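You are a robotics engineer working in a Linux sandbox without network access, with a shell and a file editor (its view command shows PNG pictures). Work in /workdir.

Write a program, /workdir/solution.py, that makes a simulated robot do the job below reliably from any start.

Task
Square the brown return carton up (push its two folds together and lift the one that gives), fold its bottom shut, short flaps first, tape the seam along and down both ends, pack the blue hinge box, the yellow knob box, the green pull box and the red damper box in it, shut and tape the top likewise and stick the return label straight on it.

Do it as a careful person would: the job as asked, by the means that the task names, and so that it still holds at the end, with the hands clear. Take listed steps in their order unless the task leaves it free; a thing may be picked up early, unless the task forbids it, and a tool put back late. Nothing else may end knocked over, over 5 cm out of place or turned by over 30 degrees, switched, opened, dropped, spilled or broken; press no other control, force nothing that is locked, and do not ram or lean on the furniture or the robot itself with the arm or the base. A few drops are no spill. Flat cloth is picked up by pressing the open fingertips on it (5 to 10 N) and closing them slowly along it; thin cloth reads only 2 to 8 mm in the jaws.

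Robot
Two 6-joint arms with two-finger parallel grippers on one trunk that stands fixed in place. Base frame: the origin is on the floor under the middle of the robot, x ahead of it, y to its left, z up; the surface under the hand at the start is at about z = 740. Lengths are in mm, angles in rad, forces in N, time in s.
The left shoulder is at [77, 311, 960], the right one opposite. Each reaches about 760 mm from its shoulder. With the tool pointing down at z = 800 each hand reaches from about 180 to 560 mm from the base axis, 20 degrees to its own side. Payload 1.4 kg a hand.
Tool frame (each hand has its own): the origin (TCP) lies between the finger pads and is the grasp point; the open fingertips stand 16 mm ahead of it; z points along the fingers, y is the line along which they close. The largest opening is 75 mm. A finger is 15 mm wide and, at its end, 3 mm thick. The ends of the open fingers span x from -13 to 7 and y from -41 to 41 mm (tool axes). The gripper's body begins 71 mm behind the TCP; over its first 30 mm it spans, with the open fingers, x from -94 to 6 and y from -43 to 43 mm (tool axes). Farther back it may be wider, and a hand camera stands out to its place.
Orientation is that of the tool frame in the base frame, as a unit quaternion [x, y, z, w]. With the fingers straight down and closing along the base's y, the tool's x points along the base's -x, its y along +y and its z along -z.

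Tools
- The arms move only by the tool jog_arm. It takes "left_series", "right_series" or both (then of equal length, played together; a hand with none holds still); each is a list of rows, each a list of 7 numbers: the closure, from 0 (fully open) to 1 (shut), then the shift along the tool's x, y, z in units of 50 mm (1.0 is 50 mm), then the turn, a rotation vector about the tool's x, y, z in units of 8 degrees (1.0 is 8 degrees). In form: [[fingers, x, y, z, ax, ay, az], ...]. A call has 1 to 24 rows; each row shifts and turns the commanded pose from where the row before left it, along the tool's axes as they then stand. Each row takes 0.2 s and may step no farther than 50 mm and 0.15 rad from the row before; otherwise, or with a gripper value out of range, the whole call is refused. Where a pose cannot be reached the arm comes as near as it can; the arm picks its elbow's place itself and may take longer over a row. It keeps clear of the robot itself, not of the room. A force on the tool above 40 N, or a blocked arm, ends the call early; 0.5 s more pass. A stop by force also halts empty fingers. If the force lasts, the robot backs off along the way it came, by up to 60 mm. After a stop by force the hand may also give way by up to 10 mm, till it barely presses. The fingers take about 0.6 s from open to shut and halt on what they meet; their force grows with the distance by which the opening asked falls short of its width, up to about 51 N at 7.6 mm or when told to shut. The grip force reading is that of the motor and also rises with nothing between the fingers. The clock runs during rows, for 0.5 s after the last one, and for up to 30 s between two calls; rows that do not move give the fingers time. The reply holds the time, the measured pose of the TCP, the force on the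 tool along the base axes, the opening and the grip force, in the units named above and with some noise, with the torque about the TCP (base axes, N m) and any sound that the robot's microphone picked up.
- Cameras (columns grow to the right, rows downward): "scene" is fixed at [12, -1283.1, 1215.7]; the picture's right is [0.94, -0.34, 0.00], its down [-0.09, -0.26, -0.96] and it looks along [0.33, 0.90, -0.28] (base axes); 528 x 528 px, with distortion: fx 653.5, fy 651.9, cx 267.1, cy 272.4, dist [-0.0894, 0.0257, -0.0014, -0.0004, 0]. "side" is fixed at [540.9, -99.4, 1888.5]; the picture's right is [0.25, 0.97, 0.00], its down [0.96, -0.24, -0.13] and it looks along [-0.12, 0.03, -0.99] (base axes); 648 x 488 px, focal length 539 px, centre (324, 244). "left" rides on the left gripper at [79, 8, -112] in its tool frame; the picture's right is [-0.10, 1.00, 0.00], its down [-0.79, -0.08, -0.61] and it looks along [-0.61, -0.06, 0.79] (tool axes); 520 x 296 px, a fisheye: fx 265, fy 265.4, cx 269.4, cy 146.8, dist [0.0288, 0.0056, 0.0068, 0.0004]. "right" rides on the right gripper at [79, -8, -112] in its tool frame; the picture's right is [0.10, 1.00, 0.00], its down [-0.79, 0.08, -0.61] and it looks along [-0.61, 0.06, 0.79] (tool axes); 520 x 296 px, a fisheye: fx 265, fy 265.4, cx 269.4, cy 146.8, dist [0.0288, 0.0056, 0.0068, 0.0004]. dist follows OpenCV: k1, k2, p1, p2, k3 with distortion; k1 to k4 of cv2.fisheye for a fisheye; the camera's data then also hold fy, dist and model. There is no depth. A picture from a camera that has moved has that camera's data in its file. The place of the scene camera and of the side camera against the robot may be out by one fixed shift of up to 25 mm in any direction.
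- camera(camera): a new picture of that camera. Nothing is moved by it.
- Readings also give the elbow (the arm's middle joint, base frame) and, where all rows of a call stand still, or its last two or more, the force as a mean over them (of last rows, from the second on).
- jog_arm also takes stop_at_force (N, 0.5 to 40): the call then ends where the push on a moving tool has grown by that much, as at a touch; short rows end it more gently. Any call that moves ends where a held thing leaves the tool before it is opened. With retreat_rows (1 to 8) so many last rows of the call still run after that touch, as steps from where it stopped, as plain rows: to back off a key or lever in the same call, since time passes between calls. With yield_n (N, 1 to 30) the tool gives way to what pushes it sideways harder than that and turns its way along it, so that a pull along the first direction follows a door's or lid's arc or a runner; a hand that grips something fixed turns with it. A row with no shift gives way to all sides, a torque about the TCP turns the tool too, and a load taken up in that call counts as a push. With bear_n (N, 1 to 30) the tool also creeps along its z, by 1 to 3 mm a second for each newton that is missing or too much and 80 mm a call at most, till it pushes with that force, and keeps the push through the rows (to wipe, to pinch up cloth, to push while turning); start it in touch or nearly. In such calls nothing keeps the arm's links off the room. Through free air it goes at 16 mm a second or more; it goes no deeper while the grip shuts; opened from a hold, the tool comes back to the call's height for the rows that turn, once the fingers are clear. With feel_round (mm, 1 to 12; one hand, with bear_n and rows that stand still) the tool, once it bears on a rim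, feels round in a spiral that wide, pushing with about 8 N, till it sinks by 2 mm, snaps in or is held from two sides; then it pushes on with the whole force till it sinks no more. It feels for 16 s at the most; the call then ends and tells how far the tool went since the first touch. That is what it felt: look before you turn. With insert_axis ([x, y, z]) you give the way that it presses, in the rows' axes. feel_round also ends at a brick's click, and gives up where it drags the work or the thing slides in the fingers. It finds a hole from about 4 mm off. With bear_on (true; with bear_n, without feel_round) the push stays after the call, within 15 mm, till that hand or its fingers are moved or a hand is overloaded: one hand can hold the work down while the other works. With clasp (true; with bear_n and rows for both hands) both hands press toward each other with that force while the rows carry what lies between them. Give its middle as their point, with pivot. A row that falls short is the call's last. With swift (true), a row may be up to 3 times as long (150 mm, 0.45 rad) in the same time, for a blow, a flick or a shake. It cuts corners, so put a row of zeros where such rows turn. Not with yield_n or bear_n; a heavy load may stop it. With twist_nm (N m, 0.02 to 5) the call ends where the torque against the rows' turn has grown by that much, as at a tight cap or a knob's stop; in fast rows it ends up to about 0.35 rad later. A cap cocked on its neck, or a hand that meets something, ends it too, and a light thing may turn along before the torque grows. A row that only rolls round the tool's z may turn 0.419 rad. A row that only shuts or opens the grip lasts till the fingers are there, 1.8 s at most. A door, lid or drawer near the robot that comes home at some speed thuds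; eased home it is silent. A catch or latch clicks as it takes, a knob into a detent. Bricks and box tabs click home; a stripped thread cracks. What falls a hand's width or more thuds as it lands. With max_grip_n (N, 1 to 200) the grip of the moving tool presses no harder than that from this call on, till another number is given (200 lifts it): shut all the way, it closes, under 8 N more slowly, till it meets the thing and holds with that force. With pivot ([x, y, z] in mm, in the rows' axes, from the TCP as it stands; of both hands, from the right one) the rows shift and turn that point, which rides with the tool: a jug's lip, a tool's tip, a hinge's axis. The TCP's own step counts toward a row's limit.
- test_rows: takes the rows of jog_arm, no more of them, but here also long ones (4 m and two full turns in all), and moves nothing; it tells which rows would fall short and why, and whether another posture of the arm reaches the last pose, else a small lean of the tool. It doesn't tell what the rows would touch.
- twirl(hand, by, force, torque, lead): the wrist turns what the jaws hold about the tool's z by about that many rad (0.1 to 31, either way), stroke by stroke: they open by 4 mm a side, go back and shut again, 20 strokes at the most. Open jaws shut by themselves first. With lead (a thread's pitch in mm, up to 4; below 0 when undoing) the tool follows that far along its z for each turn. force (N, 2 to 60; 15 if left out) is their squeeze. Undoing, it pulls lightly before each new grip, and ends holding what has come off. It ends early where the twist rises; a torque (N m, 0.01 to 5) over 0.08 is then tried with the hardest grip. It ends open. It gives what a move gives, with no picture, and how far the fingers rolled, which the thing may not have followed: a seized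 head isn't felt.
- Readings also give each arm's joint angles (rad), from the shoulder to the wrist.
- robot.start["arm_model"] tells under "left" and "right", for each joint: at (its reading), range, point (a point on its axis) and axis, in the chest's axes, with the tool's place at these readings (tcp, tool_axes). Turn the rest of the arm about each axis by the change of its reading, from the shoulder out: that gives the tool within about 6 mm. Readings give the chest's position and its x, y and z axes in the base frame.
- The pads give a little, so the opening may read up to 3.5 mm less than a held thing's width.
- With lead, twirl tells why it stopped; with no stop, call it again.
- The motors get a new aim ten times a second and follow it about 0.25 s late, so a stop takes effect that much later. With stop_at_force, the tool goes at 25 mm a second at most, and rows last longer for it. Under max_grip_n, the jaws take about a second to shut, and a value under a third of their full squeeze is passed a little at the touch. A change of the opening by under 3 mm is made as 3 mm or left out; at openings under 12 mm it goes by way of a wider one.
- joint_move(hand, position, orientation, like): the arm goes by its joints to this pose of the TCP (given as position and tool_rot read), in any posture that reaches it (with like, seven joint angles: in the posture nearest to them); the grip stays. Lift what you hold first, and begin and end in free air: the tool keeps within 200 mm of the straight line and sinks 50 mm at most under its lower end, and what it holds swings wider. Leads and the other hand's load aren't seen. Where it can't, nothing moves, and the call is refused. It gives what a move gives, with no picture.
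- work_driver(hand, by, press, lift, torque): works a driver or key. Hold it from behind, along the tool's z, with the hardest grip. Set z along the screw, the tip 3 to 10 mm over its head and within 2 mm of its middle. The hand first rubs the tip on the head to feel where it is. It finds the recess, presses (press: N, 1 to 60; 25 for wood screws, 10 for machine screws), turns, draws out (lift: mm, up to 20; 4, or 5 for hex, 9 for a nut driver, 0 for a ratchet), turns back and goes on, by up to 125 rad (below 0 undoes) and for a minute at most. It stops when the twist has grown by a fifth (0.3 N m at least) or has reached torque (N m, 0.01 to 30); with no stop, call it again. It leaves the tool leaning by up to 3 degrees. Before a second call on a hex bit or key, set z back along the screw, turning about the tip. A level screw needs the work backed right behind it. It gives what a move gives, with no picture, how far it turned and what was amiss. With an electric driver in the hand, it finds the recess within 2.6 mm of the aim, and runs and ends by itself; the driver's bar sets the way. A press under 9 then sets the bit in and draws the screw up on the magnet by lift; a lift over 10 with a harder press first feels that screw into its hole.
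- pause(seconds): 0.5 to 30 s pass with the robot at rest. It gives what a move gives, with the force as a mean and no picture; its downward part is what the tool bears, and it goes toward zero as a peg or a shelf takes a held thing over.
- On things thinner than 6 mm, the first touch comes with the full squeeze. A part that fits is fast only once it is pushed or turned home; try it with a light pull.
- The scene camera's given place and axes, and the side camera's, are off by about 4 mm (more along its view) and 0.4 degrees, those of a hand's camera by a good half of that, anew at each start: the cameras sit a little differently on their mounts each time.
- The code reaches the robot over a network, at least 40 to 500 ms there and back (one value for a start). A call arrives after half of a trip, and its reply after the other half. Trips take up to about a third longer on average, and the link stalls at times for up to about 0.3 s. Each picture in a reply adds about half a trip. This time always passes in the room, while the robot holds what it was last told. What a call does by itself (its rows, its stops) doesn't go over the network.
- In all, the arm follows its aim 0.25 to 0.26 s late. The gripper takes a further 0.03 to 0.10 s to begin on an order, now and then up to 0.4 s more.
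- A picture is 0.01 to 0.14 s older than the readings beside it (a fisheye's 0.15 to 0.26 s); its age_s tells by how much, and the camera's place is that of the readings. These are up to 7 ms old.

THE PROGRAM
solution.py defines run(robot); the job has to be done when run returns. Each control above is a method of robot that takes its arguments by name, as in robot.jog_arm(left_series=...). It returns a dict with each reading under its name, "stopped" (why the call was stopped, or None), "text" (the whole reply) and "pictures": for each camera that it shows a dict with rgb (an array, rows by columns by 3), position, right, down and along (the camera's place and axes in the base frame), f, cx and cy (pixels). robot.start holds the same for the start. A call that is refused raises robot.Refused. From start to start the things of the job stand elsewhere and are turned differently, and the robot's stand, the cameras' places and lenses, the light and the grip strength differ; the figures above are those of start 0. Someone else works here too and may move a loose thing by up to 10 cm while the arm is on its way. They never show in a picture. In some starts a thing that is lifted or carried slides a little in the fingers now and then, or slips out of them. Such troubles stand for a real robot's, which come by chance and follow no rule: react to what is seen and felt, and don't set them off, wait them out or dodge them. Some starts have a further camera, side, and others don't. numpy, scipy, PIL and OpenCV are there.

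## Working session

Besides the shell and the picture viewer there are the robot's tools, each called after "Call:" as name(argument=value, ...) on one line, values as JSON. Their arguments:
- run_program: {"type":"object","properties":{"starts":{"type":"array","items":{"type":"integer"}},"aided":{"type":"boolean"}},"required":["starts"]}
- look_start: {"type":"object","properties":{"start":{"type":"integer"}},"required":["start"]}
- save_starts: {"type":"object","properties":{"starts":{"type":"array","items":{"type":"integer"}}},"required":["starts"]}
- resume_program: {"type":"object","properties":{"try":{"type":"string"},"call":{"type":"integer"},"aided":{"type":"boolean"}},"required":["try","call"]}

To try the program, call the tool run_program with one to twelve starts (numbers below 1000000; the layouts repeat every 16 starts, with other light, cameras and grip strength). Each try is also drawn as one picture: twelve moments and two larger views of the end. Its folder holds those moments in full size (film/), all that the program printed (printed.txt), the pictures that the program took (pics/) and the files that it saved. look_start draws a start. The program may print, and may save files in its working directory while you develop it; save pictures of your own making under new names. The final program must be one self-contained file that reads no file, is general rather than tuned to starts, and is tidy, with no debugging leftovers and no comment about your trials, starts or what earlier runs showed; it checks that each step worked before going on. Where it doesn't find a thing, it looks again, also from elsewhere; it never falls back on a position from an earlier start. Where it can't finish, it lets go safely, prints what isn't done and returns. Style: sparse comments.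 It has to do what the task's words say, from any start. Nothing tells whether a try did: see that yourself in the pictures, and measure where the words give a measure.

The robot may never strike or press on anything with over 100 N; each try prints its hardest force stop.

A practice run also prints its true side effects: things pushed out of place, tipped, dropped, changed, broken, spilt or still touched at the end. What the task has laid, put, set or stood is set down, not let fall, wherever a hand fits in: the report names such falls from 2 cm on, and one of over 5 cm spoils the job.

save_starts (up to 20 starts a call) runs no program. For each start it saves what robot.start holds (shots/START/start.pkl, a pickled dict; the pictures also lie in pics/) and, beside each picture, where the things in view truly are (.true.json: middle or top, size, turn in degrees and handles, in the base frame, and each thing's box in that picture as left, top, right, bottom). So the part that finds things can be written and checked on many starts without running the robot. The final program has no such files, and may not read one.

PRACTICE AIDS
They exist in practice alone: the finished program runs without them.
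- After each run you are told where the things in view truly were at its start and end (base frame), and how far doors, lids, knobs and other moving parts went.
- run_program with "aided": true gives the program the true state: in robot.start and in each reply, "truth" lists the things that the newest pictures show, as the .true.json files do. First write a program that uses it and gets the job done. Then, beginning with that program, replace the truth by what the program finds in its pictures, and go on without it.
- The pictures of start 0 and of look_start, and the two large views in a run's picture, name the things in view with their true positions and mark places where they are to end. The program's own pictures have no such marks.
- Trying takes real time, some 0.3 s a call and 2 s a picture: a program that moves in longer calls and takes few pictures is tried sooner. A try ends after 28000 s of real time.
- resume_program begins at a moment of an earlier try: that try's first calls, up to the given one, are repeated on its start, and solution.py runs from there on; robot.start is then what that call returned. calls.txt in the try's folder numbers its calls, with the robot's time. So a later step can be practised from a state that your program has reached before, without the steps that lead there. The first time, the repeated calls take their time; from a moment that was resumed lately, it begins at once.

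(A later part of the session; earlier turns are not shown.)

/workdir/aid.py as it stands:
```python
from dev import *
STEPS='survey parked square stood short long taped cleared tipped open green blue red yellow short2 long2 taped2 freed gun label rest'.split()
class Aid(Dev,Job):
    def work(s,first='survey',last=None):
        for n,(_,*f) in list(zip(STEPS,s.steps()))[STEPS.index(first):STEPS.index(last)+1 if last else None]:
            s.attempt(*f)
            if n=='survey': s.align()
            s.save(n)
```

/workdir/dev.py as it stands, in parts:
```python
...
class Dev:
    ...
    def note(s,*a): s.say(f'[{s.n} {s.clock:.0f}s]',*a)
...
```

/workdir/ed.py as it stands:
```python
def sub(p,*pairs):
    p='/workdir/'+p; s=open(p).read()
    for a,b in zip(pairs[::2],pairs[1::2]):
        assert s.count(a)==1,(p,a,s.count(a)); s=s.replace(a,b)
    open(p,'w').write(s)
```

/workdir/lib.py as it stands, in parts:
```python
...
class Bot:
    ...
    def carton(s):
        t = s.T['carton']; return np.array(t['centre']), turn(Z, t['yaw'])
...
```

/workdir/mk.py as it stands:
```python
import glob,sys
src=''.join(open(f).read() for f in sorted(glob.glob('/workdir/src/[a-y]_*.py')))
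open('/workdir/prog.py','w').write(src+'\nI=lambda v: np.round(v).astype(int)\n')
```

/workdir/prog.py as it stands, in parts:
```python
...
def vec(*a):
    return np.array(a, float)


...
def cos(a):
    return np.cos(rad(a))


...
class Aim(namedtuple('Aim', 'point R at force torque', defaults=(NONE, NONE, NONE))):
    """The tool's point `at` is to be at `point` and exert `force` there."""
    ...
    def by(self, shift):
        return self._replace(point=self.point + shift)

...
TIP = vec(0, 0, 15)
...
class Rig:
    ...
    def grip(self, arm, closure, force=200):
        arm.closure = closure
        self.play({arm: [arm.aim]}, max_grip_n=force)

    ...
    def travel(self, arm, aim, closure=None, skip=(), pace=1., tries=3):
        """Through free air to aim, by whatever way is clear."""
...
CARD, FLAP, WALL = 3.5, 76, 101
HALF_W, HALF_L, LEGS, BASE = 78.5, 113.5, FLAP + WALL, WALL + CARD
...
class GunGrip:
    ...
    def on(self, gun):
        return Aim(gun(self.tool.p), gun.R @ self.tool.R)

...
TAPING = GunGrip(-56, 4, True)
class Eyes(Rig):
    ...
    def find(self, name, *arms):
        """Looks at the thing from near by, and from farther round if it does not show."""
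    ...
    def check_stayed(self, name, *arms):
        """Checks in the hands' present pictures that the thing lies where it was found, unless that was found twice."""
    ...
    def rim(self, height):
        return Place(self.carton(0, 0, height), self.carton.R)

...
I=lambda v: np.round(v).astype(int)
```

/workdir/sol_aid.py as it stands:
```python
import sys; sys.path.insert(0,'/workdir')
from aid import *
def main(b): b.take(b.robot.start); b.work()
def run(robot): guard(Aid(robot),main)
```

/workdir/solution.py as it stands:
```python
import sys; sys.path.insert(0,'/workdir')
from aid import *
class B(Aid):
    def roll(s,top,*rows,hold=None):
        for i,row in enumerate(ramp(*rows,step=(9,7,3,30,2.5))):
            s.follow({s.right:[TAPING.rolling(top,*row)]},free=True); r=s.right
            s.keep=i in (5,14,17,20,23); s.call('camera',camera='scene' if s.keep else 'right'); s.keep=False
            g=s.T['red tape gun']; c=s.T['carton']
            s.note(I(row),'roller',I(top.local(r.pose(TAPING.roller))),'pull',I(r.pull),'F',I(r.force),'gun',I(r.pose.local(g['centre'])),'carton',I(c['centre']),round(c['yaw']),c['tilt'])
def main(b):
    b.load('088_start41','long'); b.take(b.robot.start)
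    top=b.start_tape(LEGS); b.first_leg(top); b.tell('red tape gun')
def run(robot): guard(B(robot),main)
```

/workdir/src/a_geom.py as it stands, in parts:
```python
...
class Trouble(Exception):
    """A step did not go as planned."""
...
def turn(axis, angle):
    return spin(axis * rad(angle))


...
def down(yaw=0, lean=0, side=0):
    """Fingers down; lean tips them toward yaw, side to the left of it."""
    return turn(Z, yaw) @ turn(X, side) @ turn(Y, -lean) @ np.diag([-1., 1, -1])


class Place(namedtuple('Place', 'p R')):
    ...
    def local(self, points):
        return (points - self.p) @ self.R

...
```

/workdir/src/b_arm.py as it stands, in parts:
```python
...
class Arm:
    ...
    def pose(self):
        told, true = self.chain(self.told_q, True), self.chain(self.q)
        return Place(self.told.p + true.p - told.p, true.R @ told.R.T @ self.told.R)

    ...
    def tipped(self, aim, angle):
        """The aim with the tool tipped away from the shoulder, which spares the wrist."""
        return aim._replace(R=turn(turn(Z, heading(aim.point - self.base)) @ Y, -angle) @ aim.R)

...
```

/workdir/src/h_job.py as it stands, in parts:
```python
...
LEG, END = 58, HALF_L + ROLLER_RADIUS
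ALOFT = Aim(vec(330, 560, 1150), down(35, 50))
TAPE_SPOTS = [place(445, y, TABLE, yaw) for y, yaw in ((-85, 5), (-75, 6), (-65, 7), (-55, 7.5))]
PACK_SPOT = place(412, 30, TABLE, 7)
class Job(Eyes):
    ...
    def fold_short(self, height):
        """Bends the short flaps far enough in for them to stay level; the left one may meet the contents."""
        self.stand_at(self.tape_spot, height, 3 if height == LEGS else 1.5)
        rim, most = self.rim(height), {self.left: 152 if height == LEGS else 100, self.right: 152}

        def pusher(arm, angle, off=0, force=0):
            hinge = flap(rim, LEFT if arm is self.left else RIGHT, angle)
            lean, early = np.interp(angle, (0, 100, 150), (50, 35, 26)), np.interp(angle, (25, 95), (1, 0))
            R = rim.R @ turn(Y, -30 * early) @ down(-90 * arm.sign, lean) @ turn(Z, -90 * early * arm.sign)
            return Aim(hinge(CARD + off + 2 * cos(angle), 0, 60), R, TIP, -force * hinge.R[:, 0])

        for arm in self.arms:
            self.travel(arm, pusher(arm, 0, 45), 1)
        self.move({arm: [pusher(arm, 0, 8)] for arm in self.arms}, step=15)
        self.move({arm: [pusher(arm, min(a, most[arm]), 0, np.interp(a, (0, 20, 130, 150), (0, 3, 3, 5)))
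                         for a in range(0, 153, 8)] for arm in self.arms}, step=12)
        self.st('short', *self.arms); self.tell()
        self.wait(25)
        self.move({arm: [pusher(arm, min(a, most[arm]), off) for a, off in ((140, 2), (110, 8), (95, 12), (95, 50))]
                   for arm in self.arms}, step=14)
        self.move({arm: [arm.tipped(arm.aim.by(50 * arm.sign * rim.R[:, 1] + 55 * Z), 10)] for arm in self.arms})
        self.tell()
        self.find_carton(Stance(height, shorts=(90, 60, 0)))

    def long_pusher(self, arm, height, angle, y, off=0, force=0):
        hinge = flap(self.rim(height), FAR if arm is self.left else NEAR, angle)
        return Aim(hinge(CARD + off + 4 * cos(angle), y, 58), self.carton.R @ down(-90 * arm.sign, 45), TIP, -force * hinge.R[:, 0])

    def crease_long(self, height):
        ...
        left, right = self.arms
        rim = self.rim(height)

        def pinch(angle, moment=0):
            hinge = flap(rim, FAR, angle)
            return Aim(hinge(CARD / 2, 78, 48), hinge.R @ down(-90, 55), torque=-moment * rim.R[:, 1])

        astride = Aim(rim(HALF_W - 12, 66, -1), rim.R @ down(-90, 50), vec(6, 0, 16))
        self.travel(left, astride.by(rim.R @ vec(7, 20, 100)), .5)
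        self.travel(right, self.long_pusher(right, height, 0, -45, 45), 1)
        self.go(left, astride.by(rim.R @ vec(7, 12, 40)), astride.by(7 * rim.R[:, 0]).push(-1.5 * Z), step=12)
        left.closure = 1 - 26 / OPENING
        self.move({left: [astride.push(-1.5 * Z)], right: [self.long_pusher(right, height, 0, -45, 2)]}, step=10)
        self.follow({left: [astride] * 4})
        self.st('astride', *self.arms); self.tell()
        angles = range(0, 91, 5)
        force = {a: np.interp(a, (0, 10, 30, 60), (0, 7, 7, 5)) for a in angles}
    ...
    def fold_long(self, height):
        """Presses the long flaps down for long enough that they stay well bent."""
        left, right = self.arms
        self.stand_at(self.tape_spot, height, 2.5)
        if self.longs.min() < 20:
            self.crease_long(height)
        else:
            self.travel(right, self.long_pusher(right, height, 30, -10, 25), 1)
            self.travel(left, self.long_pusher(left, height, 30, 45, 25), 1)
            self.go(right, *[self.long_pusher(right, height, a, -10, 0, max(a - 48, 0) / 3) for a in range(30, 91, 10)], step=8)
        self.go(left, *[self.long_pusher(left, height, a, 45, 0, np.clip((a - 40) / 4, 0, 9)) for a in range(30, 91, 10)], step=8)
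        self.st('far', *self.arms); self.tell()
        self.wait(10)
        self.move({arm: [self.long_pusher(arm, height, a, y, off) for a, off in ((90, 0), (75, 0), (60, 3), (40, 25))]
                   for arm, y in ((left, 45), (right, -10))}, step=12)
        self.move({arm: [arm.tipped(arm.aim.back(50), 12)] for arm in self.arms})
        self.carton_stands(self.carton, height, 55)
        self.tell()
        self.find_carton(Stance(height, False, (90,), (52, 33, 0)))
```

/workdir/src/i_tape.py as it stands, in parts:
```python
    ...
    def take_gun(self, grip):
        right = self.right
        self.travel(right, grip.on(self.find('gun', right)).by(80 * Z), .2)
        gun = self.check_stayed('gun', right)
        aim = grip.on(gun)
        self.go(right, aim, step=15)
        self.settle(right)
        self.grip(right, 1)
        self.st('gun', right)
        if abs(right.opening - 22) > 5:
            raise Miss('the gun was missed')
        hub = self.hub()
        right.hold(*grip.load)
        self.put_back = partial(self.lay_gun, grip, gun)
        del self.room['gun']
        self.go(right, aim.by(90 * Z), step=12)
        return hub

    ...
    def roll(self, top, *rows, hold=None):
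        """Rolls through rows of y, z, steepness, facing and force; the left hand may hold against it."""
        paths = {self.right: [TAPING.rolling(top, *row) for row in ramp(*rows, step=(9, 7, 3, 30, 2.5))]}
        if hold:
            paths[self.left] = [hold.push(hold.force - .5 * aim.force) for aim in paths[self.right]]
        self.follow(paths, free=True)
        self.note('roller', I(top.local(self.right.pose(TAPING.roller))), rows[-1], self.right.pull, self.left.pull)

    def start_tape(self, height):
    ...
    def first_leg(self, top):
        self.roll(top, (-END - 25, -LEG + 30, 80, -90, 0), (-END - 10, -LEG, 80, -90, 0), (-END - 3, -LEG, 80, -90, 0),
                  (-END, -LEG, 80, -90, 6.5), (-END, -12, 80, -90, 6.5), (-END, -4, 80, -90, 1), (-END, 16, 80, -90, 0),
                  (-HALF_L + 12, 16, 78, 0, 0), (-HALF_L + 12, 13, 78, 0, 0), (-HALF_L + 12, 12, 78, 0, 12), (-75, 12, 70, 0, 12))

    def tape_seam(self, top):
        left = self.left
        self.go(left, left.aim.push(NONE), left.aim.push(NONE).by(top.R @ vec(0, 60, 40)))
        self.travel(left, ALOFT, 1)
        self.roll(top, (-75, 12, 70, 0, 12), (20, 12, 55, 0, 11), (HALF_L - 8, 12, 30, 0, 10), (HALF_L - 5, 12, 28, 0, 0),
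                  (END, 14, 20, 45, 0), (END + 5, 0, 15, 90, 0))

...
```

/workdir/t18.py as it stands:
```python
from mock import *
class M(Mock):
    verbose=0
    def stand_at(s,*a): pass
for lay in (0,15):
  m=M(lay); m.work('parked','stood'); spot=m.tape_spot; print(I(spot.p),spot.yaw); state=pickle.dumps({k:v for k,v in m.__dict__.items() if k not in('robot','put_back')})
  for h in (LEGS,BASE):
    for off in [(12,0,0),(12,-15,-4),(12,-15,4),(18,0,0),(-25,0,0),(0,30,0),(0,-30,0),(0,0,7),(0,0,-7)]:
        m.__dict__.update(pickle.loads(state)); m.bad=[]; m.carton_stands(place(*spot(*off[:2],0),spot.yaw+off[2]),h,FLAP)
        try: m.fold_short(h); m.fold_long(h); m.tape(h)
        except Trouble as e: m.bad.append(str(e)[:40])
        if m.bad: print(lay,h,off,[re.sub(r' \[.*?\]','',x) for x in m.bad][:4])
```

```bash
cd /workdir; cat > /tmp/e.py <<'E'
from ed import sub
sub('src/h_job.py',
"self.travel(left, astride.by(rim.R @ vec(7, 20, 100)), .5)",
"self.travel(left, left.tipped(astride.by(rim.R @ vec(7, 20, 100)), 12), .5)",
"self.stand_at(self.tape_spot, height, 3 if height == LEGS else 1.5)","self.stand_at(self.tape_spot, height, 1.5)",
"self.stand_at(self.tape_spot, height, 2.5)","self.stand_at(self.tape_spot, height, 1.5)")
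sub('src/i_tape.py',
"""        self.travel(right, grip.on(self.find('gun', right)).by(80 * Z), .2)
        gun = self.check_stayed('gun', right)
        aim = grip.on(gun)
""","""        gun = self.find('gun', right)
        aim = grip.on(gun)
        self.travel(right, aim.by(80 * Z), .2)
        self.check_stayed('gun', right)
""",
'''the left hand may hold against it."""''','''the left hand may hold against it. Tells where it ends."""''',
"""        self.note('roller', I(top.local(self.right.pose(TAPING.roller))), rows[-1], self.right.pull, self.left.pull)
""","""        self.note('roller', I(top.local(self.right.pose(TAPING.roller))), I(rows[-1]), self.right.pull, self.left.pull)
        return top.local(self.right.pose(TAPING.roller))
""",
"""        self.roll(top, (-END - 25, -LEG + 30, 80, -90, 0), (-END - 10, -LEG, 80, -90, 0), (-END - 3, -LEG, 80, -90, 0),
                  (-END, -LEG, 80, -90, 6.5), (-END, -12, 80, -90, 6.5), (-END, -4, 80, -90, 1), (-END, 16, 80, -90, 0),
                  (-HALF_L + 12, 16, 78, 0, 0), (-HALF_L + 12, 13, 78, 0, 0), (-HALF_L + 12, 12, 78, 0, 12), (-75, 12, 70, 0, 12))
""","""        y = 27 + self.roll(top, (-END - 25, -LEG + 30, 80, -90, 0), (-END - 10, -LEG, 80, -90, 0), (-END - 3, -LEG, 80, -90, 0),
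                           (-END, -LEG, 80, -90, 6.5), (-END, -17, 80, -90, 6.5))[1]
        if self.roll(top, (-END, -17, 80, -90, 6.5), (-END, -6, 80, -90, 1), (-END, 16, 80, -90, 0), (y, 16, 78, 0, 0),
                     (y, 13, 78, 0, 0), (y, 12, 78, 0, 12))[2] < -8:
            raise Trouble('the roller slipped off the corner')
        self.roll(top, (y, 12, 78, 0, 12), (-70, 12, 70, 0, 12))
""",
"self.roll(top, (-75, 12, 70, 0, 12), (20,","self.roll(top, (-70, 12, 70, 0, 12), (20,")
E
python3 /tmp/e.py; python3 mk.py; time timeout 550 python3 t18.py
```

```text
[445 -85 740] 5.0
0 177 (12, 0, 0) ['crease_long:1463 l/reach -9', 'fold_long:1475 l/reach -2', 'fold_long:1478 l/reach -9']
0 177 (12, -15, -4) ['crease_long:1442 l/reach -9', 'crease_long:1463 l/reach -9', 'fold_long:1475 l/reach -9', 'fold_long:1478 l/reach -9']
0 177 (12, -15, 4) ['crease_long:1463 l/reach -2']
0 177 (18, 0, 0) ['crease_long:1463 l/reach -9', 'fold_long:1475 l/reach -9', 'fold_long:1478 l/reach -9']
0 177 (0, 30, 0) ['cut_tape:1638 r/reach -9', 'lay_gun:1513 r/reach -5']
0 177 (0, -30, 0) ['crease_long:1463 l/reach -9', 'fold_long:1475 l/reach -9', 'fold_long:1478 l/reach -9']
0 177 (0, 0, -7) ['crease_long:1442 l/reach -9', 'crease_long:1463 l/reach -9', 'fold_long:1475 l/reach -9', 'fold_long:1478 l/reach -9']
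[445 -85 740] 5.0
15 177 (12, 0, 0) ['crease_long:1463 l/reach -9', 'fold_long:1475 l/reach -9', 'fold_long:1478 l/reach -9']
15 177 (12, -15, -4) ['crease_long:1442 l/reach -9', 'crease_long:1463 l/reach -9', 'fold_long:1475 l/reach -9', 'fold_long:1478 l/reach -9']
15 177 (12, -15, 4) ['crease_long:1463 l/reach -9', 'fold_long:1478 l/reach -9']
15 177 (18, 0, 0) ['crease_long:1463 l/reach -9', 'fold_long:1475 l/reach -9', 'fold_long:1478 l/reach -9']
15 177 (0, 30, 0) ['cut_tape:1638 r/reach -9', 'lay_gun:1513 r/reach -6']
15 177 (0, -30, 0) ['crease_long:1463 l/reach -9', 'fold_long:1475 l/reach -9', 'fold_long:1478 l/reach -9']
15 177 (0, 0, -7) ['crease_long:1442 l/reach -9', 'crease_long:1463 l/reach -9', 'fold_long:1475 l/reach -9', 'fold_long:1478 l/reach -9']
15 104.5 (0, 0, -7) ['tape_seam:1610 r/reach -9']
real	1m6.707s
user	1m5.031s
sys	0m0.101s
```

```bash
cd /workdir; sed -i 's/TAPE_SPOTS = \[place(445,/TAPE_SPOTS = [place(433,/' src/h_job.py; python3 mk.py; sed -i 's/for off in \[.*\]:/for off in [(15,0,0),(12,-15,-3),(12,-15,3),(-15,0,0),(-15,-15,3),(-15,15,-3),(-15,15,3),(-15,-15,-3),(0,22,0),(0,-22,0),(0,0,4),(0,0,-4)]:/; s/for lay in (0,15)/for lay in (0,)/' t18.py; time timeout 550 python3 t18.py; ./lg 088 - zz " off " | tr '\n' ' ' | sed 's/==/\n==/g'
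```

```text
[433 -85 740] 5.0
0 177 (12, -15, -3) ['crease_long:1463 l/reach -9', 'fold_long:1475 l/reach -9', 'fold_long:1478 l/reach -9']
0 177 (0, 0, -4) ['crease_long:1463 l/reach -5', 'fold_long:1478 l/reach -1']

== 088_start32 362 off [11.5 4.5 -1.9] 393 off [13.3 5. -2.7] 418 off [12.9 4.8 -2.2] 443 off [12.1 4.8 -2.7] 468 off [11.7 4.7 -2.3] 
== 088_start33 253 off [1.4 1.7 0.5] 284 off [4.6 2.8 0.3] 350 off [4.6 -3.5 1.8] 717 off [11. 1.5 -0.1] 773 off [11.8 2. -0. ] 830 off [14.9 2.3 0.5] 887 off [15.3 2.8 0.3] 944 off [-8.2 120.3 2.7] 973 off [2.8 -4.5 2. ] 1004 off [4.1 -5. 2.2] 1070 off [8.2 0.6 4.1] 1099 off [7.9 0.8 3.8] 1128 off [7.5 -0.6 3.7] 1157 off [8.4 -1.6 3.8] 1341 off [26.7 -73.6 9.3] 1370 off [-0.2 -1.6 1.5] 
== 088_start37 233 off [0.6 3.9 0.1] 264 off [0.2 5.4 0.1] 330 off [3.5 -0.9 1.2] 629 off [3.9 2.4 -0.2] 686 off [2.3 1.1 -0.4] 743 off [7.4 1.5 -1. ] 801 off [8.5 1.5 -1.3] 859 off [-13.5 117.6 1.8] 888 off [0.4 -1.5 0.2] 919 off [0.8 -1.5 0.5] 985 off [5.9 -1.4 1.9] 1176 off [21.9 -106. 7.6] 1205 off [0. 2.2 -1.1] 
== 088_start38 253 off [1.9 2.3 0.1] 284 off [2.6 2.3 -0.1] 350 off [2.2 0. 0.5] 699 off [6.4 -4.9 -1.9] 755 off [4. -2.6 -2.1] 813 off [6.4 -3.5 -1.6] 869 off [5.3 -4.6 -2.5] 926 off [-17.4 113.4 -0.5] 955 off [-1.4 -0.2 1.3] 986 off [-0.5 -1.1 1.4] 1052 off [-3.6 2.7 2.6] 1081 off [-0.3 -1.2 2. ] 1237 off [19.8 -213.1 8. ] 1266 off [-1.7 1.7 -0.8] 
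== 088_start41 275 off [3.5 2.7 0.2] 306 off [5.4 3.1 0.3] 372 off [4.2 -5. 1.2] 
== 088_start42 252 off [4.3 0.1 0.5] 283 off [5.4 -0. 0.3] 349 off [9.3 -4.1 0.9] 630 off [1.5 0.5 -0.1] 687 off [1.3 1. -0.3] 745 off [5.5 1.2 -0.2] 802 off [6.1 1.6 0. ] 857 off [-14.7 117.7 3.1] 886 off [1.4 -0.8 0.8] 917 off [2.4 -2.1 1.1] 983 off [2.8 -0.1 1.7] 1139 off [22.6 -64.2 6.1] 1168 off [-0.3 -0.5 0.3] 
== 088_start46 233 off [-0. 1.8 0.1] 264 off [1.1 1.8 0.4] 330 off [-0.5 -4.8 1.2] 653 off [2.3 -7.9 -1.8] 710 off [0.9 -6.1 -2.2] 766 off [2. -6.8 -0.9] 824 off [-0.1 -5.3 -1.7] 883 off [-22.3 111.7 0.9] 912 off [-0.9 -1.2 -0.6] 943 off [-1.5 -1.6 -1. ] 1009 off [1.5 3.5 1.9] 1116 off [0.8 2.4 2.2] 1196 off [1.1 2.8 1.6] 1276 off [1.3 3.4 2.3] 
== 088_start47 272 off [-6.2 2.7 0.3] 303 off [-4.7 1.9 0.7] 369 off [-7.3 -2.3 1.8] 426 off [-6. -1.8 1.7] 580 off [-1.7 -1.5 3.8] 609 off [1.9 1.9 0.4] 668 off [0.2 4.3 -0.4] 
real	0m47.055s
user	0m45.644s
sys	0m0.083s
```

```bash
cd /workdir; cat > /tmp/e.py <<'E'
from ed import sub
sub('src/h_job.py',
"""        return Aim(hinge(CARD + off + 4 * cos(angle), y, 58), self.carton.R @ down(-90 * arm.sign, 45), TIP, -force * hinge.R[:, 0])
""","""        R = self.carton.R @ turn(Y, -5 if arm is self.left else 0) @ down(-90 * arm.sign, 45)
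        return Aim(hinge(CARD + off + 4 * cos(angle), y, 58), R, TIP, -force * hinge.R[:, 0])
""")
E
python3 /tmp/e.py; python3 mk.py; (timeout 550 python3 t18.py > v/t18 &) ; ./mm parked rest 0 3 6 10 ; cat v/t18
```

```text
layout 0
layout 3
layout 6
 take_box:1674 l/reach -1 [2 74 23 81 120 85]
layout 10
```

```bash
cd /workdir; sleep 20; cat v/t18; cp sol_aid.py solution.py
```

```text
[433 -85 740] 5.0
```

Call:
run_program(starts=[41,32,47,46,34,36,39,40], aided=true)

```text
start 41: the program ran to its end; ended at 2086 s after 1280 calls; force stops 0; side effects: none; picture: runs/095_start41/film.png
truly, at the start (base frame, mm): brown return carton middle [465.0, 133.0, 742.0], turned -2.0 degrees; blue hinge box middle [600.0, 519.0, 759.0], turned -106.0 degrees; brown return carton inside top [464.0, 88.0, 818.0], turned -2.0 degrees; yellow knob box middle [451.0, 505.0, 759.0], turned 176.0 degrees; green pull box middle [532.0, 364.0, 755.0], turned -153.0 degrees; red damper box middle [316.0, 469.0, 754.0], turned -67.0 degrees; return label middle [445.0, -322.0, 815.0], turned -108.0 degrees; label feeder middle [470.0, -330.0, 777.0], turned -108.0 degrees; brown return carton left top flap middle [433.0, 219.0, 748.0], turned to 0.0 degrees (shut 90.0, open 0.0); brown return carton front top flap middle [468.0, 222.0, 742.0], turned to 0.0 degrees (shut 90.0, open 0.0); brown return carton left wall middle [430.0, 134.0, 748.0], turned to 2.0 degrees (shut 90.0, open 0.0); red tape gun middle [539.0, -117.0, 769.0], turned 12.0 degrees; brown return carton left bottom flap middle [428.0, 49.0, 748.0], turned to 0.0 degrees (shut 90.0, open 0.0); brown return carton front bottom flap middle [463.0, 44.0, 742.0], turned to 0.0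 degrees (shut 90.0, open 0.0)
truly, at the end (base frame, mm): brown return carton middle [491.0, 38.0, 792.0], turned -84.0 degrees; blue hinge box middle [515.0, 445.0, 767.0], turned -145.0 degrees; brown return carton inside top [415.0, 30.0, 748.0], turned -84.0 degrees; yellow knob box middle [421.0, 508.0, 759.0], turned -180.0 degrees; green pull box middle [389.0, 33.0, 763.0], turned 100.0 degrees; red damper box middle [316.0, 469.0, 754.0], turned -67.0 degrees; return label middle [445.0, -322.0, 815.0], turned -108.0 degrees; brown return carton back top flap middle [339.0, 26.0, 881.0], turned to 1.2 degrees (shut 90.0, open 0.0); brown return carton right top flap middle [426.0, -80.0, 877.0], turned to -1.3 degrees (shut 90.0, open 0.0); brown return carton back wall middle [338.0, 26.0, 792.0], turned to 88.7 degrees (shut 90.0, open 0.0); brown return carton left top flap middle [403.0, 144.0, 877.0], turned to -1.4 degrees (shut 90.0, open 0.0); brown return carton right wall middle [426.0, -80.0, 792.0], turned to 91.3 degrees (shut 90.0, open 0.0); brown return carton front top flap middle [491.0, 38.0, 881.0], turned to 1.3 degrees (shut 90.0, open 0.0); brown return carton back bottom flap middle [376.0, 30.0, 742.0], turned to 90.4 degrees (shut 90.0, open 0.0); brown return carton left wall middle [403.0, 143.0, 792.0], turned to 91.3 degrees (shut 90.0, open 0.0); brown return carton left bottom flap middle [406.0, 105.0, 746.0], turned to 90.4 degrees (shut 90.0, open 0.0)
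truly, parts that move: brown return carton left top flap turns from 90 (shut) to 0 (open) degrees: 0 at the start, -1.8 to 0 on the way, -1.4 at the end; brown return carton front top flap turns from 90 (shut) to 0 (open) degrees: 0 at the start, -6 to 5.9 on the way, 1.3 at the end; brown return carton left wall turns from 90 (shut) to 0 (open) degrees: 2 at the start, 2 to 134.2 on the way, 91.3 at the end; brown return carton left bottom flap turns from 90 (shut) to 0 (open) degrees: 0 at the start, 0 to 154.2 on the way, 90.4 at the end; brown return carton front bottom flap turns from 90 (shut) to 0 (open) degrees: 0 at the start, -1.2 to 90.6 on the way, 90.4 at the end; brown return carton back wall turns from 90 (shut) to 0 (open) degrees: 178 at the start, 45.8 to 178 on the way, 88.7 at the end; brown return carton back top flap turns from 90 (shut) to 0 (open) degrees: 0 at the start, -0.5 to 3.3 on the way, 1.2 at the end; brown return carton back bottom flap turns from 90 (shut) to 0 (open) degrees: 0 at the start, -8.6 to 90.5 on the way, 90.4 at the end

start 32: the program ran to its end; ended at 1385 s after 806 calls; force stops 0; side effects: none; picture: runs/095_start32/film.png
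truly, at the start (base frame, mm): brown return carton middle [417.0, -74.0, 742.0], turned -14.0 degrees; blue hinge box middle [365.0, 320.0, 759.0], turned 141.0 degrees; brown return carton inside top [406.0, -117.0, 818.0], turned -14.0 degrees; yellow knob box middle [632.0, 295.0, 759.0], turned -140.0 degrees; green pull box middle [611.0, 143.0, 755.0], turned -161.0 degrees; red damper box middle [434.0, 185.0, 754.0], turned -39.0 degrees; return label middle [471.0, -536.0, 815.0], turned -78.0 degrees; label feeder middle [496.0, -530.0, 777.0], turned -78.0 degrees; red tape gun middle [468.0, -315.0, 769.0], turned -12.0 degrees; brown return carton left bottom flap middle [362.0, -148.0, 748.0], turned to 0.0 degrees (shut 90.0, open 0.0); brown return carton front bottom flap middle [395.0, -160.0, 742.0], turned to 0.0 degrees (shut 90.0, open 0.0)
truly, at the end (base frame, mm): brown return carton middle [365.0, -93.0, 866.0], turned -84.0 degrees; blue hinge box middle [365.0, 320.0, 759.0], turned 141.0 degrees; brown return carton inside top [441.0, -85.0, 911.0], turned -84.0 degrees; yellow knob box middle [632.0, 295.0, 759.0], turned -140.0 degrees; green pull box middle [522.0, 380.0, 755.0], turned -170.0 degrees; red damper box middle [468.0, 265.0, 754.0], turned -5.0 degrees; return label middle [471.0, -536.0, 815.0], turned -78.0 degrees; brown return carton front bottom flap middle [395.0, -90.0, 940.0], turned to 53.3 degrees (shut 90.0, open 0.0); brown return carton left bottom flap middle [432.0, -15.0, 911.0], turned to 93.5 degrees (shut 90.0, open 0.0); brown return carton right bottom flap middle [450.0, -162.0, 911.0], turned to 94.1 degrees (shut 90.0, open 0.0); brown return carton back bottom flap middle [488.0, -87.0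, 940.0], turned to 53.4 degrees (shut 90.0, open 0.0); brown return carton left wall middle [430.0, 23.0, 866.0], turned to 87.4 degrees (shut 90.0, open 0.0); brown return carton right wall middle [453.0, -200.0, 866.0], turned to 87.4 degrees (shut 90.0, open 0.0); brown return carton front top flap middle [365.0, -93.0, 778.0], turned to 0.1 degrees (shut 90.0, open 0.0); brown return carton back wall middle [518.0, -84.0, 866.0], turned to 92.6 degrees (shut 90.0, open 0.0); brown return carton left top flap middle [430.0, 23.0, 782.0], turned to 0.0 degrees (shut 90.0, open 0.0)
truly, parts that move: brown return carton left bottom flap turns from 90 (shut) to 0 (open) degrees: 0 at the start, 0 to 154.2 on the way, 93.5 at the end; brown return carton front bottom flap turns from 90 (shut) to 0 (open) degrees: 0 at the start, -1.2 to 90.4 on the way, 53.3 at the end; brown return carton back bottom flap turns from 90 (shut) to 0 (open) degrees: 0 at the start, -10.3 to 90.6 on the way, 53.4 at the end; brown return carton left top flap turns from 90 (shut) to 0 (open) degrees: 0 at the start, 0 to 0 on the way, 0 at the end; brown return carton front top flap turns from 90 (shut) to 0 (open) degrees: 0 at the start, 0 to 7.5 on the way, 0.1 at the end; brown return carton left wall turns from 90 (shut) to 0 (open) degrees: 2 at the start, 2 to 135 on the way, 87.4 at the end; brown return carton back top flap turns from 90 (shut) to 0 (open) degrees: 0 at the start, -0.4 to 2.9 on the way, 1.4 at the end; brown return carton back wall turns from 90 (shut) to 0 (open) degrees: 178 at the start, 45 to 178 on the way, 92.6 at the end

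start 47: the program ran to its end; ended at 1087 s after 660 calls; force stops 0; side effects: none; picture: runs/095_start47/film.png
truly, at the start (base frame, mm): blue hinge box middle [363.0, 513.0, 759.0], turned -101.0 degrees; brown return carton inside top [395.0, 160.0, 818.0], turned -90.0 degrees; yellow knob box middle [456.0, 558.0, 759.0], turned 101.0 degrees; green pull box middle [642.0, 350.0, 755.0], turned -172.0 degrees; red damper box middle [511.0, 418.0, 754.0], turned 86.0 degrees; return label middle [525.0, -355.0, 815.0], turned -90.0 degrees; brown return carton back bottom flap middle [351.0, 10.0, 751.0], turned to 0.0 degrees (shut 90.0, open 0.0); brown return carton right bottom flap middle [355.0, -25.0, 744.0], turned to -0.0 degrees (shut 90.0, open 0.0); brown return carton back wall middle [440.0, 10.0, 751.0], turned to 178.0 degrees (shut 90.0, open 0.0); brown return carton right wall middle [440.0, -25.0, 744.0], turned to 2.0 degrees (shut 90.0, open 0.0); brown return carton front bottom flap middle [351.0, 160.0, 742.0], turned to 0.0 degrees (shut 90.0, open 0.0); brown return carton left bottom flap middle [355.0, 195.0, 748.0], turned to 0.0 degrees (shut 90.0, open 0.0); brown return carton back top flap middle [529.0, 10.0, 751.0], turned to 0.0 degrees (shut 90.0, open 0.0); brown return carton right top flap middle [525.0, -25.0, 744.0], turned to -0.0 degrees (shut 90.0, open 0.0); brown return carton left wall middle [440.0, 195.0, 748.0], turned to 2.0 degrees (shut 90.0, open 0.0); red tape gun middle [474.0, -206.0, 769.0], turned 10.0 degrees
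truly, at the end (base frame, mm): brown return carton middle [369.0, -92.0, 866.0], turned -83.0 degrees; blue hinge box middle [363.0, 513.0, 759.0], turned -101.0 degrees; brown return carton inside top [445.0, -84.0, 911.0], turned -83.0 degrees; yellow knob box middle [456.0, 558.0, 759.0], turned 101.0 degrees; green pull box middle [642.0, 350.0, 755.0], turned -172.0 degrees; red damper box middle [511.0, 418.0, 754.0], turned 86.0 degrees; return label middle [525.0, -355.0, 815.0], turned -90.0 degrees; brown return carton front bottom flap middle [399.0, -89.0, 940.0], turned to 53.5 degrees (shut 90.0, open 0.0); brown return carton left bottom flap middle [437.0, -10.0, 911.0], turned to 93.4 degrees (shut 90.0, open 0.0); brown return carton right bottom flap middle [453.0, -157.0, 911.0], turned to 93.2 degrees (shut 90.0, open 0.0); brown return carton back bottom flap middle [491.0, -78.0, 940.0], turned to 53.2 degrees (shut 90.0, open 0.0); brown return carton left wall middle [432.0, 28.0, 866.0], turned to 90.0 degrees (shut 90.0, open 0.0); brown return carton right wall middle [458.0, -194.0, 866.0], turned to 90.0 degrees (shut 90.0, open 0.0); brown return carton front top flap middle [370.0, -92.0, 778.0], turned to 2.1 degrees (shut 90.0, open 0.0); brown return carton back wall middle [521.0, -74.0, 866.0], turned to 90.0 degrees (shut 90.0, open 0.0); brown return carton left top flap middle [432.0, 28.0, 782.0], turned to 0.0 degrees (shut 90.0, open 0.0)
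truly, parts that move: brown return carton back bottom flap turns from 90 (shut) to 0 (open) degrees: 0 at the start, -10 to 90.6 on the way, 53.2 at the end; brown return carton right bottom flap turns from 90 (shut) to 0 (open) degrees: -0 at the start, -0 to 153.3 on the way, 93.2 at the end; brown return carton back wall turns from 90 (shut) to 0 (open) degrees: 178 at the start, 48 to 178 on the way, 90 at the end; brown return carton right wall turns from 90 (shut) to 0 (open) degrees: 2 at the start, 2 to 132 on the way, 90 at the end; brown return carton front bottom flap turns from 90 (shut) to 0 (open) degrees: 0 at the start, -1.1 to 90.7 on the way, 53.5 at the end; brown return carton left bottom flap turns from 90 (shut) to 0 (open) degrees: 0 at the start, 0 to 153.8 on the way, 93.4 at the end; brown return carton back top flap turns from 90 (shut) to 0 (open) degrees: 0 at the start, -0.4 to 2.7 on the way, 0.4 at the end; brown return carton right top flap turns from 90 (shut) to 0 (open) degrees: -0 at the start, -0 to -0 on the way, -0 at the end

start 46: the program ran to its end; ended at 2674 s after 1373 calls; force stops 0; side effects: none; picture: runs/095_start46/film.png
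truly, at the start (base frame, mm): brown return carton middle [460.0, 101.0, 742.0], turned -102.0 degrees; blue hinge box middle [371.0, 365.0, 759.0], turned -2.0 degrees; brown return carton inside top [416.0, 110.0, 818.0], turned -102.0 degrees; yellow knob box middle [491.0, 294.0, 759.0], turned 118.0 degrees; green pull box middle [617.0, 329.0, 755.0], turned -30.0 degrees; red damper box middle [679.0, 219.0, 754.0], turned 100.0 degrees; return label middle [680.0, -436.0, 815.0], turned -89.0 degrees; brown return carton back bottom flap middle [342.0, -27.0, 751.0], turned to 0.0 degrees (shut 90.0, open 0.0); brown return carton right bottom flap middle [339.0, -62.0, 744.0], turned to -0.0 degrees (shut 90.0, open 0.0); brown return carton back wall middle [429.0, -45.0, 751.0], turned to 178.0 degrees (shut 90.0, open 0.0); brown return carton front bottom flap middle [373.0, 120.0, 742.0], turned to 0.0 degrees (shut 90.0, open 0.0); brown return carton left bottom flap middle [384.0, 153.0, 748.0], turned to 0.0 degrees (shut 90.0, open 0.0); brown return carton back top flap middle [516.0, -64.0, 751.0], turned to 0.0 degrees (shut 90.0, open 0.0); brown return carton left wall middle [467.0, 136.0, 748.0], turned to 2.0 degrees (shut 90.0, open 0.0); brown return carton front top flap middle [547.0, 83.0, 742.0], turned to 0.0 degrees (shut 90.0, open 0.0); brown return carton left top flap middle [550.0, 118.0, 748.0], turned to 0.0 degrees (shut 90.0, open 0.0)
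truly, at the end (base frame, mm): brown return carton middle [516.0, -22.0, 792.0], turned -91.0 degrees; blue hinge box middle [468.0, -9.0, 765.0], turned -90.0 degrees; brown return carton inside top [439.0, -21.0, 748.0], turned -91.0 degrees; yellow knob box middle [467.0, -11.0, 803.0], turned -89.0 degrees; green pull box middle [407.0, -14.0, 762.0], turned -90.0 degrees; red damper box middle [410.0, -9.0, 791.0], turned -91.0 degrees; return label middle [406.0, -21.0, 845.0], turned 0.0 degrees; red tape gun middle [512.0, -265.0, 769.0], turned 4.0 degrees; brown return carton right wall middle [438.0, -134.0, 792.0], turned to 89.3 degrees (shut 90.0, open 0.0); brown return carton right top flap middle [438.0, -96.0, 837.0], turned to 93.6 degrees (shut 90.0, open 0.0); brown return carton left wall middle [440.0, 90.0, 792.0], turned to 89.3 degrees (shut 90.0, open 0.0)
truly, parts that move: brown return carton back bottom flap turns from 90 (shut) to 0 (open) degrees: 0 at the start, -9.8 to 90.7 on the way, 90 at the end; brown return carton right bottom flap turns from 90 (shut) to 0 (open) degrees: -0 at the start, -0 to 153.4 on the way, 89.8 at the end; brown return carton back wall turns from 90 (shut) to 0 (open) degrees: 178 at the start, 46.9 to 178 on the way, 90.7 at the end; brown return carton front bottom flap turns from 90 (shut) to 0 (open) degrees: 0 at the start, -1 to 90.8 on the way, 90 at the end; brown return carton left bottom flap turns from 90 (shut) to 0 (open) degrees: 0 at the start, 0 to 154 on the way, 89.7 at the end; brown return carton back top flap turns from 90 (shut) to 0 (open) degrees: 0 at the start, -1 to 90.4 on the way, 90.2 at the end; brown return carton left wall turns from 90 (shut) to 0 (open) degrees: 2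 at the start, 2 to 133.1 on the way, 89.3 at the end; brown return carton front top flap turns from 90 (shut) to 0 (open) degrees: 0 at the start, -7.2 to 90.4 on the way, 90.1 at the end

start 34: the program ran to its end; ended at 2619 s after 1746 calls; force stops 0; side effects: none; picture: runs/095_start34/film.png
truly, at the start (base frame, mm): blue hinge box middle [693.0, 468.0, 759.0], turned -124.0 degrees; brown return carton inside top [437.0, 148.0, 818.0], turned -81.0 degrees; yellow knob box middle [566.0, 566.0, 759.0], turned 174.0 degrees; green pull box middle [677.0, 343.0, 755.0], turned -7.0 degrees; red damper box middle [432.0, 487.0, 754.0], turned 161.0 degrees; return label middle [706.0, -369.0, 815.0], turned -103.0 degrees; brown return carton back bottom flap middle [416.0, -7.0, 751.0], turned to 0.0 degrees (shut 90.0, open 0.0); brown return carton right bottom flap middle [425.0, -41.0, 744.0], turned to -0.0 degrees (shut 90.0, open 0.0); brown return carton left bottom flap middle [391.0, 176.0, 748.0], turned to 0.0 degrees (shut 90.0, open 0.0); brown return carton front bottom flap middle [393.0, 141.0, 742.0], turned to 0.0 degrees (shut 90.0, open 0.0); brown return carton left wall middle [475.0, 189.0, 748.0], turned to 2.0 degrees (shut 90.0, open 0.0); brown return carton back wall middle [503.0, 6.0, 751.0], turned to 178.0 degrees (shut 90.0, open 0.0); brown return carton right wall middle [509.0, -29.0, 744.0], turned to 2.0 degrees (shut 90.0, open 0.0); brown return carton left top flap middle [559.0, 202.0, 748.0], turned to 0.0 degrees (shut 90.0, open 0.0); brown return carton front top flap middle [568.0, 168.0, 742.0], turned to 0.0 degrees (shut 90.0, open 0.0); brown return carton back top flap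 middle [591.0, 20.0, 751.0], turned to 0.0 degrees (shut 90.0, open 0.0)
truly, at the end (base frame, mm): brown return carton middle [511.0, -15.0, 792.0], turned -91.0 degrees; blue hinge box middle [462.0, -4.0, 766.0], turned 89.0 degrees; brown return carton inside top [434.0, -14.0, 748.0], turned -91.0 degrees; yellow knob box middle [462.0, -1.0, 804.0], turned 88.0 degrees; green pull box middle [402.0, -8.0, 762.0], turned -92.0 degrees; red damper box middle [402.0, -2.0, 791.0], turned 90.0 degrees; return label middle [398.0, -15.0, 845.0], turned -1.0 degrees; brown return carton right wall middle [433.0, -127.0, 792.0], turned to 89.0 degrees (shut 90.0, open 0.0); brown return carton right top flap middle [433.0, -89.0, 837.0], turned to 93.6 degrees (shut 90.0, open 0.0); brown return carton left wall middle [435.0, 96.0, 792.0], turned to 89.0 degrees (shut 90.0, open 0.0)
truly, parts that move: brown return carton back bottom flap turns from 90 (shut) to 0 (open) degrees: 0 at the start, -7.5 to 90.7 on the way, 90 at the end; brown return carton right bottom flap turns from 90 (shut) to 0 (open) degrees: -0 at the start, -0 to 154 on the way, 89.7 at the end; brown return carton left bottom flap turns from 90 (shut) to 0 (open) degrees: 0 at the start, 0 to 154.1 on the way, 89.7 at the end; brown return carton front bottom flap turns from 90 (shut) to 0 (open) degrees: 0 at the start, -1.1 to 90.8 on the way, 90 at the end; brown return carton left wall turns from 90 (shut) to 0 (open) degrees: 2 at the start, 2 to 135 on the way, 89 at the end; brown return carton back wall turns from 90 (shut) to 0 (open) degrees: 178 at the start, 45 to 178 on the way, 91 at the end; brown return carton right wall turns from 90 (shut) to 0 (open) degrees: 2 at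 the start, 2 to 135 on the way, 89 at the end; brown return carton left top flap turns from 90 (shut) to 0 (open) degrees: 0 at the start, -3.2 to 100.9 on the way, 89.9 at the end

start 36: the program ran to its end; ended at 462 s after 264 calls; force stops 4, the hardest at 46 N; side effects: none; picture: runs/095_start36/film.png
truly, at the start (base frame, mm): brown return carton middle [378.0, 206.0, 742.0], turned -94.0 degrees; blue hinge box middle [480.0, 389.0, 759.0], turned -168.0 degrees; brown return carton inside top [334.0, 209.0, 818.0], turned -94.0 degrees; yellow knob box middle [427.0, 554.0, 759.0], turned 103.0 degrees; green pull box middle [358.0, 419.0, 755.0], turned -71.0 degrees; red damper box middle [560.0, 535.0, 754.0], turned -128.0 degrees; return label middle [431.0, -327.0, 815.0], turned -81.0 degrees; brown return carton back bottom flap middle [280.0, 62.0, 751.0], turned to 0.0 degrees (shut 90.0, open 0.0); brown return carton right bottom flap middle [281.0, 27.0, 744.0], turned to -0.0 degrees (shut 90.0, open 0.0); brown return carton back wall middle [369.0, 56.0, 751.0], turned to 178.0 degrees (shut 90.0, open 0.0); brown return carton front bottom flap middle [290.0, 212.0, 742.0], turned to 0.0 degrees (shut 90.0, open 0.0); brown return carton back top flap middle [457.0, 51.0, 751.0], turned to 0.0 degrees (shut 90.0, open 0.0); brown return carton left bottom flap middle [296.0, 247.0, 748.0], turned to 0.0 degrees (shut 90.0, open 0.0); brown return carton left wall middle [381.0, 241.0, 748.0], turned to 2.0 degrees (shut 90.0, open 0.0); brown return carton front top flap middle [467.0, 200.0, 742.0], turned to 0.0 degrees (shut 90.0, open 0.0); red tape gun middle [481.0, -124.0, 769.0], turned 8.0 degrees
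truly, at the end (base frame, mm): brown return carton middle [378.0, 206.0, 742.0], turned -94.0 degrees; blue hinge box middle [480.0, 389.0, 759.0], turned -168.0 degrees; brown return carton inside top [334.0, 209.0, 818.0], turned -94.0 degrees; yellow knob box middle [427.0, 554.0, 759.0], turned 103.0 degrees; green pull box middle [358.0, 419.0, 755.0], turned -71.0 degrees; red damper box middle [560.0, 535.0, 754.0], turned -128.0 degrees; return label middle [431.0, -327.0, 815.0], turned -81.0 degrees; label feeder middle [457.0, -323.0, 777.0], turned -81.0 degrees; brown return carton left bottom flap middle [296.0, 247.0, 748.0], turned to 0.0 degrees (shut 90.0, open 0.0); brown return carton left wall middle [381.0, 241.0, 748.0], turned to 2.0 degrees (shut 90.0, open 0.0); brown return carton front bottom flap middle [290.0, 212.0, 742.0], turned to 0.0 degrees (shut 90.0, open 0.0); brown return carton left top flap middle [465.0, 235.0, 748.0], turned to 0.0 degrees (shut 90.0, open 0.0); brown return carton front top flap middle [467.0, 200.0, 742.0], turned to 0.0 degrees (shut 90.0, open 0.0); red tape gun middle [430.0, -138.0, 769.0], turned 12.0 degrees
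truly, parts that move: brown return carton back bottom flap turns from 90 (shut) to 0 (open) degrees: 0 at the start, 0 to 0 on the way, 0 at the end; brown return carton right bottom flap turns from 90 (shut) to 0 (open) degrees: -0 at the start, -0 to -0 on the way, -0 at the end; brown return carton back wall turns from 90 (shut) to 0 (open) degrees: 178 at the start, 178 to 178 on the way, 178 at the end; brown return carton front bottom flap turns from 90 (shut) to 0 (open) degrees: 0 at the start, 0 to 0 on the way, 0 at the end; brown return carton back top flap turns from 90 (shut) to 0 (open) degrees: 0 at the start, 0 to 0 on the way, 0 at the end; brown return carton left bottom flap turns from 90 (shut) to 0 (open) degrees: 0 at the start, 0 to 0 on the way, 0 at the end; brown return carton left wall turns from 90 (shut) to 0 (open) degrees: 2 at the start, 2 to 2 on the way, 2 at the end; brown return carton front top flap turns from 90 (shut) to 0 (open) degrees: 0 at the start, 0 to 0 on the way, 0 at the end

start 39: the program ran to its end; ended at 2676 s after 1559 calls; force stops 0; side effects: rc gun is still touched; picture: runs/095_start39/film.png
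truly, at the start (base frame, mm): brown return carton middle [379.0, 83.0, 742.0], turned -79.0 degrees; blue hinge box middle [249.0, 327.0, 759.0], turned -96.0 degrees; brown return carton inside top [335.0, 74.0, 818.0], turned -79.0 degrees; yellow knob box middle [352.0, 354.0, 759.0], turned -150.0 degrees; green pull box middle [617.0, 332.0, 755.0], turned 133.0 degrees; red damper box middle [488.0, 337.0, 754.0], turned -85.0 degrees; return label middle [504.0, -416.0, 815.0], turned -109.0 degrees; label feeder middle [528.0, -425.0, 777.0], turned -109.0 degrees; red tape gun middle [501.0, -260.0, 769.0], turned 6.0 degrees; brown return carton right bottom flap middle [331.0, -115.0, 744.0], turned to -0.0 degrees (shut 90.0, open 0.0); brown return carton back bottom flap middle [320.0, -81.0, 751.0], turned to 0.0 degrees (shut 90.0, open 0.0); brown return carton right wall middle [414.0, -99.0, 744.0], turned to 2.0 degrees (shut 90.0, open 0.0); brown return carton back wall middle [408.0, -64.0, 751.0], turned to 178.0 degrees (shut 90.0, open 0.0); brown return carton back top flap middle [495.0, -47.0, 751.0], turned to 0.0 degrees (shut 90.0, open 0.0)
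truly, at the end (base frame, mm): brown return carton middle [526.0, -74.0, 792.0], turned -83.0 degrees; blue hinge box middle [477.0, -67.0, 765.0], turned 97.0 degrees; brown return carton inside top [450.0, -84.0, 748.0], turned -83.0 degrees; yellow knob box middle [478.0, -67.0, 803.0], turned 98.0 degrees; green pull box middle [419.0, -84.0, 762.0], turned 100.0 degrees; red damper box middle [419.0, -76.0, 791.0], turned 98.0 degrees; return label middle [504.0, -416.0, 815.0], turned -109.0 degrees; brown return carton back top flap middle [411.0, -90.0, 843.0], turned to 90.3 degrees (shut 90.0, open 0.0); brown return carton left top flap middle [441.0, -11.0, 839.0], turned to 90.0 degrees (shut 90.0, open 0.0); brown return carton front top flap middle [488.0, -79.0, 843.0], turned to 90.3 degrees (shut 90.0, open 0.0); red tape gun middle [417.0, 161.0, 897.0], turned -85.0 degrees; brown return carton back wall middle [373.0, -95.0, 792.0], turned to 90.5 degrees (shut 90.0, open 0.0); brown return carton left wall middle [435.0, 27.0, 792.0], turned to 89.5 degrees (shut 90.0, open 0.0); brown return carton left bottom flap middle [441.0, -11.0, 745.0], turned to 89.7 degrees (shut 90.0, open 0.0); brown return carton back bottom flap middle [411.0, -90.0, 742.0], turned to 90.0 degrees (shut 90.0, open 0.0); brown return carton front bottom flap middle [488.0, -79.0, 742.0], turned to 90.0 degrees (shut 90.0, open 0.0)
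truly, parts that move: brown return carton right bottom flap turns from 90 (shut) to 0 (open) degrees: -0 at the start, -0.1 to 154.1 on the way, 89.7 at the end; brown return carton back bottom flap turns from 90 (shut) to 0 (open) degrees: 0 at the start, -9.8 to 90.9 on the way, 90 at the end; brown return carton right wall turns from 90 (shut) to 0 (open) degrees: 2 at the start, 2 to 134.9 on the way, 89.5 at the end; brown return carton back wall turns from 90 (shut) to 0 (open) degrees: 178 at the start, 45.1 to 178 on the way, 90.5 at the end; brown return carton back top flap turns from 90 (shut) to 0 (open) degrees: 0 at the start, -0.6 to 90.3 on the way, 90.3 at the end; brown return carton left wall turns from 90 (shut) to 0 (open) degrees: 2 at the start, 2 to 134.9 on the way, 89.5 at the end; brown return carton left bottom flap turns from 90 (shut) to 0 (open) degrees: 0 at the start, 0 to 154.3 on the way, 89.7 at the end; brown return carton left top flap turns from 90 (shut) to 0 (open) degrees: 0 at the start, -3.6 to 101 on the way, 90 at the end

start 40: the program ran to its end; ended at 2107 s after 1362 calls; force stops 0; side effects: none; picture: runs/095_start40/film.png
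truly, at the start (base frame, mm): brown return carton middle [334.0, 90.0, 742.0], turned -95.0 degrees; blue hinge box middle [233.0, 290.0, 759.0], turned 31.0 degrees; brown return carton inside top [289.0, 93.0, 818.0], turned -95.0 degrees; yellow knob box middle [366.0, 355.0, 759.0], turned 124.0 degrees; green pull box middle [541.0, 288.0, 755.0], turned 21.0 degrees; red damper box middle [639.0, 393.0, 754.0], turned -53.0 degrees; return label middle [466.0, -446.0, 815.0], turned -100.0 degrees; brown return carton back bottom flap middle [233.0, -52.0, 751.0], turned to 0.0 degrees (shut 90.0, open 0.0); brown return carton back wall middle [321.0, -60.0, 751.0], turned to 178.0 degrees (shut 90.0, open 0.0); brown return carton right bottom flap middle [234.0, -88.0, 744.0], turned to -0.0 degrees (shut 90.0, open 0.0); brown return carton right wall middle [318.0, -95.0, 744.0], turned to 2.0 degrees (shut 90.0, open 0.0); brown return carton back top flap middle [410.0, -67.0, 751.0], turned to 0.0 degrees (shut 90.0, open 0.0); brown return carton front bottom flap middle [245.0, 97.0, 742.0], turned to 0.0 degrees (shut 90.0, open 0.0); brown return carton right top flap middle [403.0, -102.0, 744.0], turned to -0.0 degrees (shut 90.0, open 0.0); brown return carton left bottom flap middle [252.0, 132.0, 748.0], turned to 0.0 degrees (shut 90.0, open 0.0); brown return carton left wall middle [337.0, 125.0, 748.0], turned to 2.0 degrees (shut 90.0, open 0.0)
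truly, at the end (base frame, mm): brown return carton middle [499.0, -20.0, 792.0], turned -90.0 degrees; blue hinge box middle [449.0, -8.0, 765.0], turned -89.0 degrees; yellow knob box middle [451.0, -6.0, 803.0], turned -89.0 degrees; green pull box middle [388.0, -19.0, 762.0], turned -88.0 degrees; red damper box middle [391.0, -7.0, 791.0], turned -89.0 degrees; return label middle [389.0, -24.0, 845.0], turned 0.0 degrees; label feeder middle [492.0, -450.0, 777.0], turned -100.0 degrees; red tape gun middle [410.0, -287.0, 769.0], turned -2.0 degrees; brown return carton right wall middle [423.0, -133.0, 792.0], turned to 89.7 degrees (shut 90.0, open 0.0); brown return carton right top flap middle [422.0, -95.0, 837.0], turned to 93.8 degrees (shut 90.0, open 0.0); brown return carton left wall middle [421.0, 91.0, 792.0], turned to 89.7 degrees (shut 90.0, open 0.0)
truly, parts that move: brown return carton back bottom flap turns from 90 (shut) to 0 (open) degrees: 0 at the start, -11.3 to 90.8 on the way, 90 at the end; brown return carton back wall turns from 90 (shut) to 0 (open) degrees: 178 at the start, 45 to 178 on the way, 90.3 at the end; brown return carton right bottom flap turns from 90 (shut) to 0 (open) degrees: -0 at the start, -0 to 154.2 on the way, 89.9 at the end; brown return carton right wall turns from 90 (shut) to 0 (open) degrees: 2 at the start, 2 to 135 on the way, 89.7 at the end; brown return carton back top flap turns from 90 (shut) to 0 (open) degrees: 0 at the start, -0.7 to 90.4 on the way, 90.2 at the end; brown return carton front bottom flap turns from 90 (shut) to 0 (open) degrees: 0 at the start, -0.9 to 90.9 on the way, 90 at the end; brown return carton right top flap turns from 90 (shut) to 0 (open) degrees: -0 at the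 start, -6.2 to 154.5 on the way, 93.8 at the end; brown return carton left bottom flap turns from 90 (shut) to 0 (open) degrees: 0 at the start, 0 to 154.2 on the way, 89.7 at the end
```

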